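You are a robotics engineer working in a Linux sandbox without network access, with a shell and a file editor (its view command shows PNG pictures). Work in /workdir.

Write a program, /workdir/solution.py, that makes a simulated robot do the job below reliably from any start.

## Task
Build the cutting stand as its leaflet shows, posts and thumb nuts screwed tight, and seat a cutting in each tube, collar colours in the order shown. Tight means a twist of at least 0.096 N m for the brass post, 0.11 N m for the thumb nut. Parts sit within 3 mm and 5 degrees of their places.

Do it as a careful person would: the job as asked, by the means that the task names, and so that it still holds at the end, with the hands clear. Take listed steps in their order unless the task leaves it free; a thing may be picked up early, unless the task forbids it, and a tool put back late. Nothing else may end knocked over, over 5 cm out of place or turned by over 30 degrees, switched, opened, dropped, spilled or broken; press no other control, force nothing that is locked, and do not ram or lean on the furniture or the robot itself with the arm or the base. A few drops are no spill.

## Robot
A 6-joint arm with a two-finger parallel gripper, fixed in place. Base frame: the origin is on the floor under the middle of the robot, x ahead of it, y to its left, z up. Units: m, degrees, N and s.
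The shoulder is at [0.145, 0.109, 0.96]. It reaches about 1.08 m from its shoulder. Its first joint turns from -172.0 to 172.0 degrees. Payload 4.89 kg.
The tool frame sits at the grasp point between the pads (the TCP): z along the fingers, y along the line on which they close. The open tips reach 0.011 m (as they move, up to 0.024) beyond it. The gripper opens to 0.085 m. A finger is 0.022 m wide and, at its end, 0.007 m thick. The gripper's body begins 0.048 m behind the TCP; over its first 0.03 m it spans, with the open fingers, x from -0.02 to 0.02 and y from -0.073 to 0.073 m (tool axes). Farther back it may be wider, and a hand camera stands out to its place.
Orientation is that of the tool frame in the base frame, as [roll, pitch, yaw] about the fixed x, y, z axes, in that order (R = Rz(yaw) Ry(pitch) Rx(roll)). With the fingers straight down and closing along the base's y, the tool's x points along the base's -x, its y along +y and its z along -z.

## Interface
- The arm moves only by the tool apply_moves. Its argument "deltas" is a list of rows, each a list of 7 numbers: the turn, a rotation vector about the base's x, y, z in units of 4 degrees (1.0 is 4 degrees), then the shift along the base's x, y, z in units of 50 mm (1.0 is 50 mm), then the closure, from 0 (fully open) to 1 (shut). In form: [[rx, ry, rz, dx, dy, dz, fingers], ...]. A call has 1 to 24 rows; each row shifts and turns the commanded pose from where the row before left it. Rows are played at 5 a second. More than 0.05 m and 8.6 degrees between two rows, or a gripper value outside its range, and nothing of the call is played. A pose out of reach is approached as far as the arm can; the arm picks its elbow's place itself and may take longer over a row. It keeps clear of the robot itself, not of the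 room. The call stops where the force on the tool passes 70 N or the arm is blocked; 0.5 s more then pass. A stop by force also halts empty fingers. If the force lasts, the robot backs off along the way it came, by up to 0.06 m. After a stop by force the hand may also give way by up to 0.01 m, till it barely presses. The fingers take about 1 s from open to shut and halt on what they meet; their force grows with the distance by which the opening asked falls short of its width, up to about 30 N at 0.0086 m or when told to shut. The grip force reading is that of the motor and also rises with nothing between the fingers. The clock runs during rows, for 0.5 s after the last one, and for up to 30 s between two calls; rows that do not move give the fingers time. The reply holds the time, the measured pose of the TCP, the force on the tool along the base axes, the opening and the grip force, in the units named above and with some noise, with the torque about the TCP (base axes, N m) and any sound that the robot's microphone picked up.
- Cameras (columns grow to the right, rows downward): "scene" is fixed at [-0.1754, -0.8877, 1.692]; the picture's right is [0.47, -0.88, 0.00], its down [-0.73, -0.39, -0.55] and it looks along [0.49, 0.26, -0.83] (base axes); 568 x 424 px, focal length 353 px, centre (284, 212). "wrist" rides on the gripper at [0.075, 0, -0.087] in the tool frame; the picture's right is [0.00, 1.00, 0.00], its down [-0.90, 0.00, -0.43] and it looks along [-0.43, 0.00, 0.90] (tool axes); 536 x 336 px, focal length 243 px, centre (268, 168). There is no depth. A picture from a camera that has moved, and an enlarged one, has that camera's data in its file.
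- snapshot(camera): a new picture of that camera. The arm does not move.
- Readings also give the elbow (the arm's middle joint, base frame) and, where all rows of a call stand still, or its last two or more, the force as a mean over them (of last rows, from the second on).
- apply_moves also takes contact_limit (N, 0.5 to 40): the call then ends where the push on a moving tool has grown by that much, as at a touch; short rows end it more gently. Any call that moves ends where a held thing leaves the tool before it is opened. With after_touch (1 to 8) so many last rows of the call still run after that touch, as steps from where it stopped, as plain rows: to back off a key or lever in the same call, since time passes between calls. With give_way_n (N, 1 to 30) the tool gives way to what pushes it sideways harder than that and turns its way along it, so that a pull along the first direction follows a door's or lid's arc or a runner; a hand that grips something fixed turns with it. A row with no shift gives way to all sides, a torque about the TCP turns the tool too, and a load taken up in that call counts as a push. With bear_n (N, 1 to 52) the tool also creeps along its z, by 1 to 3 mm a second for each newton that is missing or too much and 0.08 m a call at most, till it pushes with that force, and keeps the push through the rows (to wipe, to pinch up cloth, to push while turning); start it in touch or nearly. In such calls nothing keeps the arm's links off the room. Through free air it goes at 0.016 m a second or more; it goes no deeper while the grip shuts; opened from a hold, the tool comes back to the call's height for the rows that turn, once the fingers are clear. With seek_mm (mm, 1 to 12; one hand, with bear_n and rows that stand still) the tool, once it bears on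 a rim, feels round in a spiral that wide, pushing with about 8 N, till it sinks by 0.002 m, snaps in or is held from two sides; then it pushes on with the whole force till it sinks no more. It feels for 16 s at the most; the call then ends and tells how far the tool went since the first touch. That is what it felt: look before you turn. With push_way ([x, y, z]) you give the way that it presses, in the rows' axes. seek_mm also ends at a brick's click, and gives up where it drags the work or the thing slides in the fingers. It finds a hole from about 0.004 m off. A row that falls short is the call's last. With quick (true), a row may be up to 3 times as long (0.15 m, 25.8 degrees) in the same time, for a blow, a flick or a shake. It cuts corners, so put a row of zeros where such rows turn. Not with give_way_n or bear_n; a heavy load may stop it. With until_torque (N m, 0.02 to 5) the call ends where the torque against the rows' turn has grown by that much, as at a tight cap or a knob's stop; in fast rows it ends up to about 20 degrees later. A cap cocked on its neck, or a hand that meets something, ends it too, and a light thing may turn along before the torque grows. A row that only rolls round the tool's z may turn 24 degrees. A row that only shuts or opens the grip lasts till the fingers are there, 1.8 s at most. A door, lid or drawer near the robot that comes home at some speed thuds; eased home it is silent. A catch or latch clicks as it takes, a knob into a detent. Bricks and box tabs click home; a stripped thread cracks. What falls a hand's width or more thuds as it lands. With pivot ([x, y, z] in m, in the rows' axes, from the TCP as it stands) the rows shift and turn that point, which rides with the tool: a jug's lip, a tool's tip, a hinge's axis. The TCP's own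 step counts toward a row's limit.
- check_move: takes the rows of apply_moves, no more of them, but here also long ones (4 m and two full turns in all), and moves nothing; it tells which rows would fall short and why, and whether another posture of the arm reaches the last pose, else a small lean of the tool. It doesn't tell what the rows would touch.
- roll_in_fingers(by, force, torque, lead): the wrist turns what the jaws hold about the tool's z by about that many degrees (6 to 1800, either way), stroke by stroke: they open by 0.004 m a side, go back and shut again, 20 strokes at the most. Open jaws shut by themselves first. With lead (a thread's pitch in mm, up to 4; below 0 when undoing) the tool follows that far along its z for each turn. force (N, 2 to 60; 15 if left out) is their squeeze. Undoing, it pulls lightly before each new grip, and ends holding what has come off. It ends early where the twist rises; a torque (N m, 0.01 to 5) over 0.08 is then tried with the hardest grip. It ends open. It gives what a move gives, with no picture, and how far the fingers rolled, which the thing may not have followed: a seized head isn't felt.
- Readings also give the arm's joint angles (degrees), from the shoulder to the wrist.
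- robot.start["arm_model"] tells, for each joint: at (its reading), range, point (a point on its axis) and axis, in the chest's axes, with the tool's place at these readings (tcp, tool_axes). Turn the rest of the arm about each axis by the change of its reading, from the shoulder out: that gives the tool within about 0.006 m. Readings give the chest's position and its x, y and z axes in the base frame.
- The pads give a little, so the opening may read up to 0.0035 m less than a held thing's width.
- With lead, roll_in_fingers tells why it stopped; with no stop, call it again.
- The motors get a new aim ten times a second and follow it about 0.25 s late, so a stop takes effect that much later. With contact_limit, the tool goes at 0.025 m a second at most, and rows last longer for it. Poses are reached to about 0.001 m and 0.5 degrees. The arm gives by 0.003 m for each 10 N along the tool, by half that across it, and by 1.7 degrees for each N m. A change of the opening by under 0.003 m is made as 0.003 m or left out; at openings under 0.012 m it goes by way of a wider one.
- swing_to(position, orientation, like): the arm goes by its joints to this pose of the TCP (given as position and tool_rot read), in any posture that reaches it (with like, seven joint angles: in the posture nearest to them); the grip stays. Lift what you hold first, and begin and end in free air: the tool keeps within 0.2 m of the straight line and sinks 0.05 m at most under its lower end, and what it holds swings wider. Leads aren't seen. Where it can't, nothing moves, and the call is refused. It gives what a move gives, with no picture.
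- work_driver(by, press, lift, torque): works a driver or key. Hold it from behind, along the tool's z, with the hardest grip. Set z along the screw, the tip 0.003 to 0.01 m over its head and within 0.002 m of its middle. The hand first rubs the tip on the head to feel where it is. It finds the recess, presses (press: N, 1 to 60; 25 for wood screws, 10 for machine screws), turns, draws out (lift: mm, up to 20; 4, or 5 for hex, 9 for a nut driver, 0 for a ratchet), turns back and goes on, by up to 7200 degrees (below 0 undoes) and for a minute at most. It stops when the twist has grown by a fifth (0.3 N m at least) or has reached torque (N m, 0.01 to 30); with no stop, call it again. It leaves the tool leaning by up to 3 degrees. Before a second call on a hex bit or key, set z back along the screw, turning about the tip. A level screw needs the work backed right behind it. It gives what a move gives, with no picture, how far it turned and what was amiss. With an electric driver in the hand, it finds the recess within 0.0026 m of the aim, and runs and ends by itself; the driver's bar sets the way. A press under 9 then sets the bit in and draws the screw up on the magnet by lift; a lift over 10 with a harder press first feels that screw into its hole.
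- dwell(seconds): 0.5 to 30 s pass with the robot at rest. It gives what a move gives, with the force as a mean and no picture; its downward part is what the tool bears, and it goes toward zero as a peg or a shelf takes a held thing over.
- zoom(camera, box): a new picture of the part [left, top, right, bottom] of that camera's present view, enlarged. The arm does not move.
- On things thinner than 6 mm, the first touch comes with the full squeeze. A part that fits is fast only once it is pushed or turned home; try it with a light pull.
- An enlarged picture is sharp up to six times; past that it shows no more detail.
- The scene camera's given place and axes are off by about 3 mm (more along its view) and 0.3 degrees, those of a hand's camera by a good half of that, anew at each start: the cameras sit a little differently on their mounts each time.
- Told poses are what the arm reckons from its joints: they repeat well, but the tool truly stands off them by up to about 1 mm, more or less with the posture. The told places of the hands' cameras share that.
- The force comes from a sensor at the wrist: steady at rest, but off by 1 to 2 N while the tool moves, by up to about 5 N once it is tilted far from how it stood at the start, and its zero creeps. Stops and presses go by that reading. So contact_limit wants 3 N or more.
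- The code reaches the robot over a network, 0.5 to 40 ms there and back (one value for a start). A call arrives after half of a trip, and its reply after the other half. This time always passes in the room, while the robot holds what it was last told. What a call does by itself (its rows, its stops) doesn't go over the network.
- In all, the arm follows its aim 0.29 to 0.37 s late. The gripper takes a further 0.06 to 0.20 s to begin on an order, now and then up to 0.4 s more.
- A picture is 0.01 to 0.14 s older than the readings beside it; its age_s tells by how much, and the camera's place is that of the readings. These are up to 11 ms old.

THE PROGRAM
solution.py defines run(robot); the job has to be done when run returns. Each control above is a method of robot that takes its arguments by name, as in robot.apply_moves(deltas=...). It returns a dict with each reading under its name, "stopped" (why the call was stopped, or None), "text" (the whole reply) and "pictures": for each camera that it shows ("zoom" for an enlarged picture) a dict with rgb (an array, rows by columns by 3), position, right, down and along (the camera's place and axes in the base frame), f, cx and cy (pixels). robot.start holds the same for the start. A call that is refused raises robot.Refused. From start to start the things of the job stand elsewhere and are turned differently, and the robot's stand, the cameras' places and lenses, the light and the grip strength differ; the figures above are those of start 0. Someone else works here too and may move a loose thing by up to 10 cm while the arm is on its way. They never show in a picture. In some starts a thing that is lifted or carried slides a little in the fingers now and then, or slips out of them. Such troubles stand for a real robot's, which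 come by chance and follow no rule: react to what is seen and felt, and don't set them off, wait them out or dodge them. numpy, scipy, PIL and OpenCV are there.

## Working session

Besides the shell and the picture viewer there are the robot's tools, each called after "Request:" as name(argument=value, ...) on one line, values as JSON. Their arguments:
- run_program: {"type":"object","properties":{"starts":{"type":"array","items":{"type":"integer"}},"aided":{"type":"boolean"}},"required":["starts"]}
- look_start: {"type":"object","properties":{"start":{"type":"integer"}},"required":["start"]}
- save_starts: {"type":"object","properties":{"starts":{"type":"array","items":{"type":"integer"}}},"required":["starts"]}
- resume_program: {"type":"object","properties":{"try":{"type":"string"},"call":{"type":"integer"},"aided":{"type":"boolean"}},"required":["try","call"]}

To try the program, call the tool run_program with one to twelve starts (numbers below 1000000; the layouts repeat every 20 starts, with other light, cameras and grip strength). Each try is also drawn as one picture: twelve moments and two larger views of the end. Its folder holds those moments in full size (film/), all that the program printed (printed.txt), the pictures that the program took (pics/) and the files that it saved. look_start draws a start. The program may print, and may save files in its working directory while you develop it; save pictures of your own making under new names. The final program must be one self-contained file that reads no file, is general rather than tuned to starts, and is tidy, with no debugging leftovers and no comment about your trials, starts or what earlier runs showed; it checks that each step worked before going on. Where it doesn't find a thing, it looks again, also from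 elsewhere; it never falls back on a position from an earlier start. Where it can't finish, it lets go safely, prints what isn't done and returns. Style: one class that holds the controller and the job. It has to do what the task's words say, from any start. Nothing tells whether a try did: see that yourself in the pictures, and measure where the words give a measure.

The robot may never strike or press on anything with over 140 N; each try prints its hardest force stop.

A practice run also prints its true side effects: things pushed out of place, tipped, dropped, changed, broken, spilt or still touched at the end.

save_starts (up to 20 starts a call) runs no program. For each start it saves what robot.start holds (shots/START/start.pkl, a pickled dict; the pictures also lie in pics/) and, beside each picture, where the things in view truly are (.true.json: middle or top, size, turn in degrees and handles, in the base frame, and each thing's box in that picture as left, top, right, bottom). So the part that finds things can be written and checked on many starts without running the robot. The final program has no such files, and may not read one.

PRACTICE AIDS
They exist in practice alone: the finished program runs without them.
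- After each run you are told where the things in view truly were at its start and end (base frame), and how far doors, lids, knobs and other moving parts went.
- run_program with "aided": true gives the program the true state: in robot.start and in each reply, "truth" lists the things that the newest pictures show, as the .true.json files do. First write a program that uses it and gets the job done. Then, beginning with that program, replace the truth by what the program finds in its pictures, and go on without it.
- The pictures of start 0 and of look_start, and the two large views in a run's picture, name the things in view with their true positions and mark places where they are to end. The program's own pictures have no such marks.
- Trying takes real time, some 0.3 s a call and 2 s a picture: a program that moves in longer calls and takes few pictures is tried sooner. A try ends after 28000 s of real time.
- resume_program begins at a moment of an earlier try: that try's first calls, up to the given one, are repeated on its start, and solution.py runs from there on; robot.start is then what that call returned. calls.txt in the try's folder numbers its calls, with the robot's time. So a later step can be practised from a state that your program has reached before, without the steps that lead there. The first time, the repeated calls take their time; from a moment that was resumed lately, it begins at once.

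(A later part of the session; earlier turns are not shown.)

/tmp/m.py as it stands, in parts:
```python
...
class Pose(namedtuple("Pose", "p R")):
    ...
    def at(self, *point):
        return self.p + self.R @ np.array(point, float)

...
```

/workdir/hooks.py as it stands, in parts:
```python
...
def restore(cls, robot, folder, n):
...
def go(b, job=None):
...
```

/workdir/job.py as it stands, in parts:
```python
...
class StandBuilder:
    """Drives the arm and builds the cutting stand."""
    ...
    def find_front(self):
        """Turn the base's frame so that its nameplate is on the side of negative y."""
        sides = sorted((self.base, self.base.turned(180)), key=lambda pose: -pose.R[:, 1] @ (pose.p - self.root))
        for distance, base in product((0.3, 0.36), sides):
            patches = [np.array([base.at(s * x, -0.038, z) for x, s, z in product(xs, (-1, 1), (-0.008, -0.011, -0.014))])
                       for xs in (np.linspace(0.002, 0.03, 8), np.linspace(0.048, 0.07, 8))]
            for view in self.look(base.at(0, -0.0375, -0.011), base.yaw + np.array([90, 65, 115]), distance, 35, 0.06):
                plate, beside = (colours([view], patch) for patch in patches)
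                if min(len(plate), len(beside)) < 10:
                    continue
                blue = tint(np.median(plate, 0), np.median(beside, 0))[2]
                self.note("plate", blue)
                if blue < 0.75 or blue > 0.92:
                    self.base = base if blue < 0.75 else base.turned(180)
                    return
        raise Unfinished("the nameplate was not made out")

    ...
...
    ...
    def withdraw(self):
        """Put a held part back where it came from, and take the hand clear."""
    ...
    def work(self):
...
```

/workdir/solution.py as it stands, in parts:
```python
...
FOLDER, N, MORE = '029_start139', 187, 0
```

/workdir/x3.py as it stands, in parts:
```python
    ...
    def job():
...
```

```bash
        """Whether a known part stands at the points."""
        return distances(points, [(pose, (kind.width / 2, kind.width / 2, kind.high))
                                  for kind, pose in self.parts() if kind is not RAIL]) < 0.006

    def vacated(self, points):
        """Whether a part has been taken away from the points."""
        return distances(points, [(pose, (0.025, 0.025, kind.high)) for kind, pose in self.homes
                                  if kind is not RAIL and not self.occupied(pose.p[None])]) < 0

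    def coloured_places(self, step, views, centre, radius):
        """The places around the centre where the views show the part's colour anew, the clearest first."""
        wanted = TINTS[step.colour or ("glass" if step.kind is TUBE else "brass")]
        grid = np.array([floor_grid(np.r_[centre[:2], TABLE + z], radius, 0.004)
                         for z in np.arange(0.009, 0.135, 0.006)])
        now, before = (patchiness(pictures, self.white, wanted, grid) for pictures in (views, self.first_views))
        best = np.argsort(-now)[:60000]
        places = grid.reshape(-1, 3)[best]
        places = places[np.argsort(1.5 * before[best].clip(0) * ~self.vacated(places) - now[best])]
        sheet = (places - self.leaflet.p) @ self.leaflet.R
        free = (np.abs(sheet[:, 0]) > 0.21) | (sheet[:, 2] > 0.006)
        return places[free & self.amid_things(places, 0.25)][:1000 + int(8000 * radius)]

    def has_fallen(self, views, step, pose, score):
        """Whether this sighting is no known part, has the part's colour and was not there at first."""
        kind, middle = step.kind, Pose(pose.at(0, 0, step.kind.middle), pose.R)
        before = rating(self.first_views, kind.centred(pose.R), middle)
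        return ((before < 0.55 * score or self.vacated(middle.p[None])) and not self.occupied(middle.p[None])
                and self.has_colour(views, kind, pose, step.colour))

    def sightings(self, step, views, centre, radius):
        """Where the views may show the step's part, at any height and tilt, with ratings, the best first."""
        kind = step.kind
        if kind is RAIL:
            guesses = [pose for z in (0.012, 0.03, 0.05, 0.075, 0.104)
                       for _, pose in find_slabs(views, kind.shape, np.r_[centre[:2], TABLE + z], radius + 0.15, 1)]
            slack, reaches = (0.005, 0.005, 0.01, 0.05, 0.1, 0.03), (0.012, 0.008, 0.005, 0.003, 0.0015, 0.0008)
            return ranked(views, kind.shape, [fit(views, kind.shape, guess, slack, reaches) for guess in guesses])
        views = [self.without_parts(view) for view in views]
        places = self.coloured_places(step, views, centre, radius)
        if kind is POST:
            places = np.vstack([places, places[places[:, 2] > TABLE + 0.06] - kind.middle * UP])
        found = find_tumbled(views, kind, places, 2 + int(16 * radius))
        return [(score, pose) for score, pose in found if self.has_fallen(views, step, pose, score)]

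    def examine(self, step, guess):
        """The pose of the step's part from close looks near the guess, or None if it is not there."""
        kind = step.kind
        centre = guess.at(0, 0, kind.middle)
        self.fingers = 0.0
        views = self.look_round(centre, 0.22, 0.19 if kind is RAIL else 0.03 + 0.45 * (kind.high - kind.low))
        found = self.sightings(step, views, centre, 0.04) if len(views) > 1 else []
        self.note("examined", kind, *(found[0] if found else ()))
        if not found or found[0][0] < {POST: 0.6, RAIL: 0.6, TUBE: 0.42}.get(kind, 0.5):
            return None
        pose = found[0][1]
        if kind is NUT:
            return upended(views, pose) or pose
        if kind is TUBE and pose.tilt > 45:
            self.note("ends", mouth_rating(views, pose), mouth_rating(views, pose.flipped(kind.middle)))
            return max(pose, pose.flipped(kind.middle), key=lambda tube: mouth_rating(views, tube))
        return pose

    # Getting a fallen part back

    def open_to(self, hand, opening):
        """Whether the hand can come straight down to this pose with its fingers this far open."""
        return (self.feasible(hand) and self.feasible(hand.raised(0.08))
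                and all(self.clearance(hand.raised(z), opening) > 0 for z in (0, 0.03, 0.06)))

    def holds(self, kind, pose, leans, spots=()):
        """The poses in which the hand can close on the fallen part at these spots of its length.

        Without spots, the part's foot is left free to go in. Each comes with the part's pose, turned so that
        the fingers close along its y.
        """
        inverted, opening = pose.tilt > 160, kind.width + 0.012
        floor = max(lowest(kind.fallen, pose.at(0, 0, kind.middle), pose.R), TABLE)
        banks = (0, 12, -12, 22, -22) if spots and abs(pose.tilt - 90) < 25 and kind is not POST else (0,)
        headings = range(0, 360, 30) if inverted else [bearing(pose.R[:, 2])]
        for bank, lean, spot, heading, flip in product(banks, leans, spots or [kind.tips + 0.015], headings, (0, 180)):
            level = spin("z", heading) @ spin("y", 180 if inverted else pose.tilt)
            part, point = Pose(pose.p, level @ spin("z", bank)), pose.at(0, 0, spot)
            turn = part.R @ level.T @ tool(heading, lean) @ spin("z", flip)
            hand = Pose(point - turn @ (PAD * np.clip(-2 * turn[2, 0], -1, 1), 0, TIP), turn)
            tips = min(hand.at(x, y * (opening / 2 + 0.007), TIP)[2] for x in (-PAD, PAD) for y in (-1, 1))
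            depth = min(tips - floor - 0.0015, 0.0135)
            hand = Pose(hand.p + depth * part.R @ level.T @ -UP / np.cos(np.radians(bank)), turn)
            if not spots:
                foot = min(part.inverse().at(*hand.at(x, 0, TIP))[2] for x in (-PAD, PAD))
                hand = Pose(hand.p + (kind.tips - foot) * part.R[:, 2], turn)
            if depth > 0.002 and self.open_to(hand, opening):
                yield hand, part

    def pinches(self, pose):
        """The holds on a lying cutting by the two faces of its collar, just above the stem."""
        for bank, side in product(sorted(range(-36, 37, 6), key=abs) if abs(pose.tilt - 90) < 30 else (), (1, -1)):
            part = Pose(pose.p, spin("ZYZ", [bearing(pose.R[:, 2]), pose.tilt, bank]))
            hand = part.times(Pose(np.array([-0.0275, 0, 0.002]), np.array([[0, 0, 1], [side, 0, 0], [0, side, 0]])))
            if self.open_to(hand, 0.03):
                yield hand, part

    def final_holds(self, step, pose):
        """The holds on the fallen part with which it can be set upright in its place."""
        if step.kind is RAIL:
            part = Pose(pose.p, spin("ZY", [pose.yaw, -np.degrees(np.arcsin(pose.R[2, 0]))]))
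            return ((hand, part) for hand in self.grasps(step, part) if self.clearance(hand.raised(0.008), 0.056) > 0)
        leans = sorted((0, -15, -30, -38, -45, -52), key=lambda lean: max(-lean, abs(pose.tilt + lean)))
        return ((hand, part) for hand, part in self.holds(step.kind, pose, leans)
                if self.placings(step, hand.inverse().times(part)))

    def passing_holds(self, kind, pose):
        """The holds on the fallen part with which it can be laid flat on the table."""
        spots = [kind.middle] + [kind.middle * share for share in (1.6, 0.4) if kind in (POST, TUBE)]
        holds = chain(self.holds(kind, pose, (0, -15, 15, -30, 30, -45, 45), spots),
                      self.pinches(pose) if kind is CUTTING else ())
        return ((hand, part) for hand, part in holds if hand.R[:, 2] @ part.R[:, 0] > 0.65)

    def bed(self, step, inside):
        """A pose on the bare table in which a part held like this can be laid for a final hold, or None."""
        kind = step.kind
        lengthwise = np.arange(kind.low - 0.015, kind.high + 0.02, 0.012)
        outskirts = np.array(list(product([0], (-0.022, 0, 0.022), lengthwise)))
        spots = floor_grid(np.r_[self.base.p[:2], TABLE + kind.width / 2], 0.24, 0.02).reshape(-1, 3)
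        spots = sorted(spots[self.amid_things(spots, 0.02)], key=lambda spot: np.linalg.norm(spot - self.base.p))
        for spot, heading in product(spots, range(0, 360, 20)):
            turn = spin("z", heading) @ spin("y", 90)
            bed = Pose(spot - kind.middle * turn[:, 2], turn)
            ground, hand = bed.p + outskirts @ turn.T - kind.width / 2 * UP, bed.times(inside.inverse())
            strays = (Pose(bed.at(0, y, z), turn) for y, z in product((-0.005, 0.005), repeat=2))
            if (not any(map(self.on_stand, ground)) and self.open_to(hand.raised(0.008), kind.width + 0.014)
                    and self.free_table(ground[::2])
                    and all(next(self.final_holds(step, stray), None) for stray in strays)):
                return bed
        return None

    def pick_up(self, kind, hand, part):
        """Take the fallen part with this hold and lift it clear; tells whether the fingers hold it."""
        self.fingers = closure(0.03 if abs(hand.R[:, 1] @ part.R[:, 2]) > 0.9 else kind.width + 0.012)
        if not self.travel(hand.raised(0.15)) or self.feel(hand.p[2] + 0.04) or not self.seize(kind, part, hand, 0.04):
            return False
        if self.shift(0.1 * (part.R[:, 2] if part.tilt < 45 else UP), stride=0.005, contact_limit=8):
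            self.play([hand], stride=0.005, contact_limit=5)
            self.let_go(kind)
        return bool(self.held)

    def retrieve(self, step, pose):
        """Take the fallen part near this pose so that it can go into its place; tells whether it is held."""
        kind, failed = step.kind, 0
        for _ in range(6):
            pose = self.examine(step, pose)
            if pose is None:
                break
            if kind is not RAIL and pose.tilt < 7:
                self.take(step, Pose(pose.p, np.eye(3)))
            elif (failed < 2 or kind is RAIL) and (holds := list(islice(self.final_holds(step, pose), failed + 1))):
                self.note("final hold", kind, 180 - holds[-1][0].tilt)
                self.pick_up(kind, *holds[-1])
            elif kind is not RAIL and (holds := list(islice(self.passing_holds(kind, pose), failed + 1))):
                hand, part = holds[-1]
                bed = self.bed(step, hand.inverse().times(part))
                self.note("bed", kind, bed and bed.p, bed and bearing(bed.R[:, 2]), 180 - hand.tilt)
                if bed and self.pick_up(kind, hand, part):
                    self.lay_down(bed)
                    pose, failed = bed, 0
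                    continue
            else:
                break
            if self.held:
                return True
            failed += 1
        return False

    def rescue(self, step, views, centre, radius):
        """Look for the step's part, however it lies, and take it; tells whether it is held."""
        found = [(score + 0.15 * self.amid_things(pose.p), pose)
                 for score, pose in self.sightings(step, views, centre, radius) if score > 0.28]
        self.note("sighted", [(round(score, 2), pose.p.round(3), round(pose.tilt)) for score, pose in found])
        guesses, middle = [], (0, 0, step.kind.middle)
        for _, pose in best_first(found):
            if all(np.linalg.norm(pose.at(*middle) - other.at(*middle)) > 0.03 for other in guesses):
                guesses.append(pose)
        return any(self.retrieve(step, pose) for pose in guesses[:4])

    def rescue_near(self, step, point):
        """Take the step's part from around this point, or else look over the whole work area anew."""
        point = np.r_[point[:2], TABLE + 0.03]
        if not self.rescue(step, self.look_round(point, 0.36, 0.21), point, 0.25):
            self.survey()

    # Putting a part in its place

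    def placings(self, step, inside, slack=0.0):
        """The poses of the hand that have a part held like this in its seat, the best first."""
        kind, own = step.kind, bearing(inside.R.T[:, 1]) - 90
        yaws = {RAIL: (0, 180), TUBE: (0, 180, 90, -90), CUTTING: (90, -90)}.get(kind, (90, -90, 0, 180))
        steep = inside.tilt < STEEP and kind is not RAIL
        if steep:
            yaws = [side + aside for aside in (0, 15, -15, 30, -30, 45, -45) for side in (90, -90) if inside.tilt > 124]
        hands = [self.seat(step).turned(yaw - own).times(inside.inverse()) for yaw in yaws]
        hands = [hand for hand in hands if all(self.feasible(hand.raised(z), slack) for z in (0, kind.entry + 0.022))]
        if steep:
            return [hand for hand in hands if self.clearance(hand) > -slack]
        return sorted(hands[:2], key=lambda hand: abs(self.posture(hand).roll + (70 if kind.thread else 0)))

    def over_seat(self, step):
        hands = self.placings(step, self.held[1], 0.005)
        if not hands:
            raise Unfinished(f"the place of the {title(step)} is out of reach")
        return hands[0]

    def start_thread(self):
        """Turn the held post or nut while pressing it on; tells whether it then withstands a light pull."""
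        start = self.hand
        turns = [start.swung(start.times(self.held[1]).p, -8 * k) for k in range(1, 21)]
        turns = list(takewhile(lambda hand: self.feasible(hand) and (hand.tilt > STEEP or self.clearance(hand) > 0),
                               turns))
        self.play([start] * 3 + turns, bear_n=5, give_way_n=1, push_way=[0, 0, -1])
        height = self.hand.p[2]
        self.feel(height + 0.006, 6, 0.001)
        self.note("started", self.hand.p[2] - height, self.reply["ft_force"], self.reply["joint angles"][-1])
        if self.hand.p[2] < height + 0.002:
            return True
        self.play([hand.raised(0.004) for hand in turns[::-1] + [start]])
        return False

    def insert(self, step):
        """Bring the held part over its place and lower it in; tells whether it went in and bears there."""
        kind, touched = step.kind, False
        self.check_stand()
        self.check_hold()
        if not self.travel(self.over_seat(step).raised(kind.entry + 0.022), 2):
            return False
        self.check_hold()
        hand = self.over_seat(step)
        down = hand.p[2] + kind.thread
        self.settle(hand.raised(kind.entry + 0.008))
        for attempt in range(4):
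            if attempt < 2:
                touched = (self.hand.p[2] > down + 0.016 and self.feel(down + 0.012, 5 + 4 * attempt)
                           or self.feel(down - 0.009, 4 + 4 * attempt, 0.002))
            else:
                self.play([], 3, bear_n=8, seek_mm=2 * attempt, push_way=[0, 0, -1])
            self.note("lowered", kind, attempt, self.hand.p - hand.p, self.reply["ft_force"], bool(touched))
            height = self.hand.p[2] - down
            if kind is CUTTING and self.reply["finger_force"] < 2.5 and height < 0.02:
                return True
            if not touched or height < (-0.0028 if kind.thread else -0.007):
                break
            if height < (0.0055 if attempt else 0.0018) and (not kind.thread or self.start_thread()):
                return True
        self.shift((hand.p[2] + kind.entry + 0.02 - self.hand.p[2]) * UP)
        self.measure_stand()
        return False

    def is_tight(self):
        """Twist the gripped post or nut a little further; tells whether it resists as it must."""
        for _ in range(14):
            self.play([Pose(self.hand.p, spin("z", -0.6) @ self.hand.R)], 2)
            if self.reply["torque"][2] > TIGHT:
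                self.note("twist", self.reply["torque"][2])
                return True
        self.note("twist LOW", self.reply["torque"][2])
        return False

    def screw(self, step):
        """Turn the post or nut that sits on its thread down till it is tight."""
        kind, seat = step.kind, self.seat(step)
        hand = Pose(seat.raised(kind.tips + TIP + kind.thread).p, tool(bearing(self.hand.R[:, 1]) - 90))
        gripped, self.held = self.held, None
        if not gripped or self.hand.R[2, 2] > -0.9995 or abs(self.hand.p[2] - hand.p[2]) > 0.0025:
            if gripped:
                self.let_go(kind)
            self.fingers = closure(kind.width + 0.014)
            over = hand.raised(kind.high - kind.tips + 0.008)
            if np.linalg.norm(over.p - self.hand.p) > 0.06:
                self.travel(over)
            self.settle(over)
            self.feel(hand.p[2])
        for _ in range(7):
            stopped = self.call("roll_in_fingers", by=1440, force=15, torque=0.2, lead=1.0)
            self.note("rolled", kind, self.reply["fingers rolled"], bool(stopped), self.hand.p - seat.p)
            if stopped and abs(self.grip(0) - kind.width) > 0.003:
                raise Slipped
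            if stopped and self.is_tight():
                return
        raise Unfinished(f"the {title(step)} does not come tight")

    def offset(self, step, views):
        """How far from its seat the views show the step's part; infinite if they do not show it there."""
        kind, seat = step.kind, self.seat(step)
        pose = fit(views, kind.shape, seat, (0.002, 0.002, 0, 0, 0, 0.02 * (kind is RAIL)), (0.002, 0.001, 0.0005))
        found = [(rating(views, kind.shape, pose) * self.has_colour(views, kind, pose, step.colour), pose)]
        if kind is not RAIL:
            near = self.search(views, kind, seat.p, 0.008, step.colour, 0.001)
            found += [(score - 0.06, pose) for score, pose in near]
        score, pose = best_first(found)[0]
        self.note("placed", kind, score, pose, (pose.p - seat.p) * 1000)
        return np.linalg.norm(pose.p - seat.p) if score > (0.47 if kind is CUTTING else 0.38) else np.inf

    def inspect(self, step):
        """Look at the step's seat from several sides; tells the least offset seen."""
        kind, least = step.kind, np.inf
        self.check_stand()
        for heading, slant in product(self.across()[:2], (48, 24)):
            views = self.look(self.seat(step).at(0, 0, kind.middle + 0.02 * (kind is TUBE)),
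                              heading + np.array([45, -45, 20, -20]), 0.22, slant, 0.17 if kind is RAIL else 0.055, 2)
            if views:
                least = min(least, self.offset(step, views))
            if least < IN_PLACE:
                break
        return least

    def verify(self, step, view):
        """The offset of the step's part from its seat, with more looks if this view leaves a doubt."""
        offset = self.offset(step, [view])
        return offset if offset < IN_PLACE else self.inspect(step)

    def finish(self, step):
        """Fasten and release the part that has gone into its seat; tells whether it sits as it should."""
        if step.kind.thread:
            self.screw(step)
        self.let_go(step.kind)
        offset = self.verify(step, self.close_up(step.kind, self.seat(step)))
        if offset < IN_PLACE:
            return True
        if step.kind.thread:
            raise Unfinished(f"the {title(step)} is tight but not seen in its place")
        if offset == np.inf or not self.take(step, self.seat(step)):
            self.rescue_near(step, self.seat(step).p)
        return False

    def recover(self, step):
        """After a slip: go on with the part if it is still held, else look where it may have come down.

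        Tells whether it has dropped into its seat.
        """
        if self.held:
            self.play([], 3)
            if not step.kind.thread and np.linalg.norm(self.hand.times(self.held[1]).p - self.seat(step).p) < 0.006:
                return True
            self.check_hold()
            if self.placings(step, self.held[1], 0.005):
                return False
            self.lay_down(self.source)
        self.fingers = closure(step.kind.width + 0.02)
        point = self.hand.p
        over_seat, over_source = (np.linalg.norm((point - pose.p)[:2]) < 0.04
                                  for pose in (self.seat(step), self.source))
        if over_seat and self.inspect(step) < np.inf:
            return True
        if not (over_source and self.source.tilt < 1 and self.take(step, self.source)):
            self.rescue_near(step, point)
        return False

    def build_in(self, step):
        """Fetch the step's part, put it in its place and check it, as often as that takes."""
        slipped = False
        for _ in range(14):
            try:
                seated = slipped and self.recover(step)
                slipped = False
                if not seated and not self.held:
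                    self.fetch(step)
                if (seated or self.insert(step)) and self.finish(step):
                    self.built.append(step)
                    return
            except Slipped:
                self.note("SLIPPED", step.kind, self.hand.p)
                slipped = True
        raise Unfinished(f"the {title(step)} does not go into its place")

    # The job

    def build(self):
        self.play([self.eased(self.hand)])
        self.find_base()
        self.find_front()
        cuttings = [Step(CUTTING, x, colour) for x, colour in zip(WELLS, self.read_order())]
        frame = ((POST, STUDS), (RAIL, (0.0,)), (NUT, STUDS), (TUBE, WELLS))
        self.steps = [Step(kind, x, None) for kind, places in frame for x in places] + cuttings
        self.take_stock()
        self.bring_base_within_reach()
        for step in self.steps:
            self.build_in(step)
        view = self.check_stand()
        for step in cuttings:
            if self.verify(step, view) >= IN_PLACE:
                self.built.remove(step)
                self.stock[CUTTING.name, step.colour] = [self.seat(step)]
                self.build_in(step)

    def withdraw(self):
        """Put a held part back where it came from, and take the hand clear."""
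        if self.held:
            with suppress(Slipped, Unfinished, self.robot.Refused):
                self.lay_down(self.source)
        self.held = None
        self.grip(self.reply["grip_width"] + 0.012)
        self.play([self.eased(Pose(np.r_[self.hand.p[:2], z], self.hand.R)) for z in (CLEAR + 0.03, CLEAR + 0.1)
                   if z > self.hand.p[2]])

    def work(self):
        """Do the job; whatever stops it, end with the hand clear and say what is left."""
        try:
            self.build()
            print("The stand is built and the five cuttings are seated.")
        except Exception as trouble:
            self.note("TROUBLE", __import__("traceback").format_exc())
            left = ", ".join(title(step) for step in self.steps if step not in self.built)
            print(f"Not finished: {trouble}. Not done: {left if self.steps else 'everything'}.")
        self.withdraw()
EOF
python - <<'EOF'
s = open("/workdir/vis.py").read()
s = s.replace("from copy import copy\n", "from contextlib import suppress\nfrom copy import copy\n")
s = s.replace('''    def centred(self, turn):''', '''    @property
    def corners(self):
        return np.array(list(product(*zip(*self.bounds))))

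    def centred(self, turn):''')
s = s.replace('''def mouth_rating(''', '''def find_slid(view, shape, pose, slide, tilt):
    """The likeliest pose of a held shape that may have slid this far down its z and tilted this far about its y."""
    slides, guesses = np.arange(-0.003, slide, 0.0007), []
    for angle in range(-tilt, tilt + 1, 3):
        turn = pose.R @ spin("y", angle)
        places = pose.p - slides[:, None] * turn[:, 2]
        guesses.append(Pose(places[likeness([view], shape, places, turn, 0.0005).argmax()], turn))
    slack = (0.0003, 0.0005, 0.002, 0, 0.03 if tilt else 0, 0)
    fits = [fit([view], shape, guess, slack) for _, guess in ranked([view], shape, guesses)[:3]]
    return ranked([view], shape, fits)[0]


def mouth_rating(''')
s = s.replace('''    return max((((score + paleness(views, pose)) / 2, pose) for score, pose in found),
               key=lambda item: item[0], default=(0.0, None))''', '''    return best_first([((score + paleness(views, pose)) / 2, pose) for score, pose in found] + [(0.0, None)])[0]''')
open("/workdir/vis.py", "w").write(s)
h = open("/workdir/hooks.py").read()
h = h.replace("(POSTS, NUTS, RAILS, TUBES, CUTTINGS)", "(POST, NUT, RAIL, TUBE, CUTTING)")
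h = h.replace('''    def mount_part(self, step, slipped=False):
        self.save()
        super().mount_part(step, slipped)
''', '''    def build_in(self, step):
        self.save()
        super().build_in(step)

    def fetch(self, step):
        if getattr(self, "pending", None):
            self.pending = None
            raise Slipped
        super().fetch(step)

    def insert(self, step):
        if getattr(self, "pending", None):
            self.pending = None
            raise Slipped
        return super().insert(step)
''')
open("/workdir/hooks.py", "w").write(h)
EOF
cat res.sh; tail -c 300 vis.py | cat -A | tail -5; awk 'length > 120 && !/self.note\(/ {print FILENAME": "FNR": "length}' job.py vis.py
```

```text
#!/bin/bash
(cat vis.py job.py hooks.py x3.py; echo "FOLDER, N, MORE = '$1', $2, ${3:-1}") > solution.py
11, -0.1, 0.1, 0.11)]$
    found += ranked(views, LEAFLET, [fit(views, LEAFLET, pose, slack, (0.012, 0.006, 0.003, 0.0015))$
                                     for pose in by_one_panel])$
    return best_first([((score + paleness(views, pose)) / 2, pose) for score, pose in found] + [(0.0, None)])[0]$
job.py: 321: 122
```

```bash
cd /workdir && cat x3.py; python - <<'EOF'
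s = open("/workdir/job.py").read()
a = '''            patches = [np.array([base.at(s * x, -0.038, z) for x, s, z in product(xs, (-1, 1), (-0.008, -0.011, -0.014))])
                       for xs in (np.linspace(0.002, 0.03, 8), np.linspace(0.048, 0.07, 8))]
'''
b = '''            patches = [np.array([base.at(s * x, -0.038, z) for x in xs for s in (-1, 1)
                                 for z in (-0.008, -0.011, -0.014)])
                       for xs in (np.linspace(0.002, 0.03, 8), np.linspace(0.048, 0.07, 8))]
'''
assert a in s
open("/workdir/job.py", "w").write(s.replace(a, b))
EOF
cat lg.sh ev.sh
```

```text
def run(robot):
    b = restore(Dev, robot, FOLDER, N)
    b.reply.update({k: v for k, v in robot.start.items() if k != "pictures"})
    def job():
        try:
            if b.slipped:
                b.mount_part(b.slipped, True)
            for step in [s for s in b.steps if s not in b.built][:MORE]:
                b.mount_part(step)
            print("built", len(b.built))
        finally:
            b.withdraw()
    go(b, job)
#!/bin/bash
# usage: lg.sh folder [from-pattern] [max lines] [width]
sed -n "/${2:-DROPPED}/,\$p" runs/$1/log.txt | grep -v -E "TRUTH|stock|rolled|twist" | sed -E 's/array\(//g; s/\]\)/]/g; s/np.float64//g; s/  +/ /g; s/^([0-9]+) [0-9]+\.[0-9] /\1 /' | cut -c1-${4:-200} | head -${3:-40}
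#!/bin/bash
# odd events of a batch
for d in runs/$1_start*; do echo "== ${d#runs/}"; grep -E "SLIPPED|lost|missed|ADOPT|sighted|examined|measured|bed|final hold|slide|lowered .* [123] \[|!|Trace" $d/log.txt | sed -E 's/array\(//g; s/\]\)/]/g; s/np.float64//g; s/  +/ /g; s/^([0-9]+) [0-9]+\.[0-9] /\1 /' | cut -c1-${2:-150} | head -${3:-12}; done
```

```bash
cd /workdir && cat > x3.py <<'EOF'


def run(robot):
    b = restore(Dev, robot, FOLDER, N)
    b.reply.update({k: v for k, v in robot.start.items() if k != "pictures"})
    def job():
        try:
            if b.slipped:
                b.pending = True
                b.build_in(b.slipped)
            for step in [s for s in b.steps if s not in b.built][:MORE]:
                b.build_in(step)
            print("built", len(b.built))
        finally:
            b.withdraw()
    go(b, job)
EOF
cat > mk_dev.sh <<'EOF'
#!/bin/bash
cat vis.py job.py hooks.py > solution.py && python -m py_compile solution.py
EOF
cat > mk_final.sh <<'EOF'
#!/bin/bash
OUT=${1:-solution.py}
(cat vis.py; grep -v -E '^\s*self\.note\(' job.py; printf '\n\ndef run(robot):\n    StandBuilder(robot).work()\n') > $OUT && python -m py_compile $OUT
EOF
chmod +x mk_dev.sh mk_final.sh; ./mk_final.sh final_try.py; wc final_try.py; cat > unused.py <<'EOF'
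import ast, sys, re, builtins
src = open(sys.argv[1]).read(); t = ast.parse(src)
names = [n.id for n in ast.walk(t) if isinstance(n, ast.Name) and isinstance(n.ctx, ast.Load)] + [n.attr for n in ast.walk(t) if isinstance(n, ast.Attribute) and isinstance(n.ctx, ast.Load)]
defined = set()
for n in ast.walk(t):
    if isinstance(n, (ast.FunctionDef, ast.ClassDef)):
        defined.add(n.name)
        if n.name not in names and not n.name.startswith("__") and n.name != "run": print("unused def", n.name)
    if isinstance(n, (ast.Import, ast.ImportFrom)):
        for a in n.names:
            defined.add(a.asname or a.name)
            if (a.asname or a.name) not in names: print("unused import", a.name)
    if isinstance(n, ast.Name) and isinstance(n.ctx, ast.Store):
        defined.add(n.id)
    if isinstance(n, ast.arg): defined.add(n.arg)
    if isinstance(n, ast.ExceptHandler) and n.name: defined.add(n.name)
    if isinstance(n, ast.Attribute) and isinstance(n.ctx, ast.Store) and n.attr not in names: print("unused attr", n.attr)
for n in t.body:
    if isinstance(n, ast.Assign):
        for x in n.targets:
            if isinstance(x, ast.Name) and x.id not in names: print("unused const", x.id)
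glob = {x.id for n in t.body if isinstance(n, ast.Assign) for y in n.targets for x in ast.walk(y) if isinstance(x, ast.Name)} | {n.name for n in t.body if isinstance(n, (ast.FunctionDef, ast.ClassDef))} | {a.asname or a.name for n in t.body if isinstance(n, (ast.Import, ast.ImportFrom)) for a in n.names}
tops = [n for n in t.body if isinstance(n, ast.FunctionDef)] + [m for n in t.body if isinstance(n, ast.ClassDef) for m in n.body if isinstance(m, ast.FunctionDef)]
for f in tops:
    loads = {n.id for n in ast.walk(f) if isinstance(n, ast.Name) and isinstance(n.ctx, ast.Load)}
    stores = {n.id for n in ast.walk(f) if isinstance(n, ast.Name) and isinstance(n.ctx, ast.Store)} | {n.arg for n in ast.walk(f) if isinstance(n, ast.arg)} | {n.name for n in ast.walk(f) if isinstance(n, (ast.FunctionDef, ast.ExceptHandler)) and n is not f and n.name}
    for s in stores - loads - {"_", "self"}: print("unused local", f.name, s)
    for s in loads - stores - glob - set(dir(builtins)): print("UNDEFINED", f.name, s)
    for s in stores & glob: print("shadows", f.name, s)
meths = {m.name for n in t.body if isinstance(n, ast.ClassDef) for m in n.body if isinstance(m, ast.FunctionDef)} | {n.attr for n in ast.walk(t) if isinstance(n, ast.Attribute) and isinstance(n.ctx, ast.Store)} | {m.target.id for n in t.body if isinstance(n, ast.ClassDef) for m in n.body if isinstance(m, ast.AnnAssign)}
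for n in ast.walk(t):
    if isinstance(n, ast.Attribute) and isinstance(n.value, ast.Name) and n.value.id in ("self", "kind") and n.attr not in meths | {"p", "R"}: print("UNKNOWN attr", n.attr, n.lineno)
EOF
python unused.py final_try.py; ./mk_dev.sh; grep -n -B3 "^# The robot" solution.py
```

```text
 1604 10066 83120 final_try.py
552-    found += ranked(views, LEAFLET, [fit(views, LEAFLET, pose, slack, (0.012, 0.006, 0.003, 0.0015))
553-                                     for pose in by_one_panel])
554-    return best_first([((score + paleness(views, pose)) / 2, pose) for score, pose in found] + [(0.0, None)])[0]
555:# The robot
```

```bash
cd /workdir && printf '\n\n' >> vis.py && ./mk_final.sh final_try.py && ./mk_dev.sh && cp vis.py vis_034.py && cp job.py job_034.py
```

```text
(no output)
```

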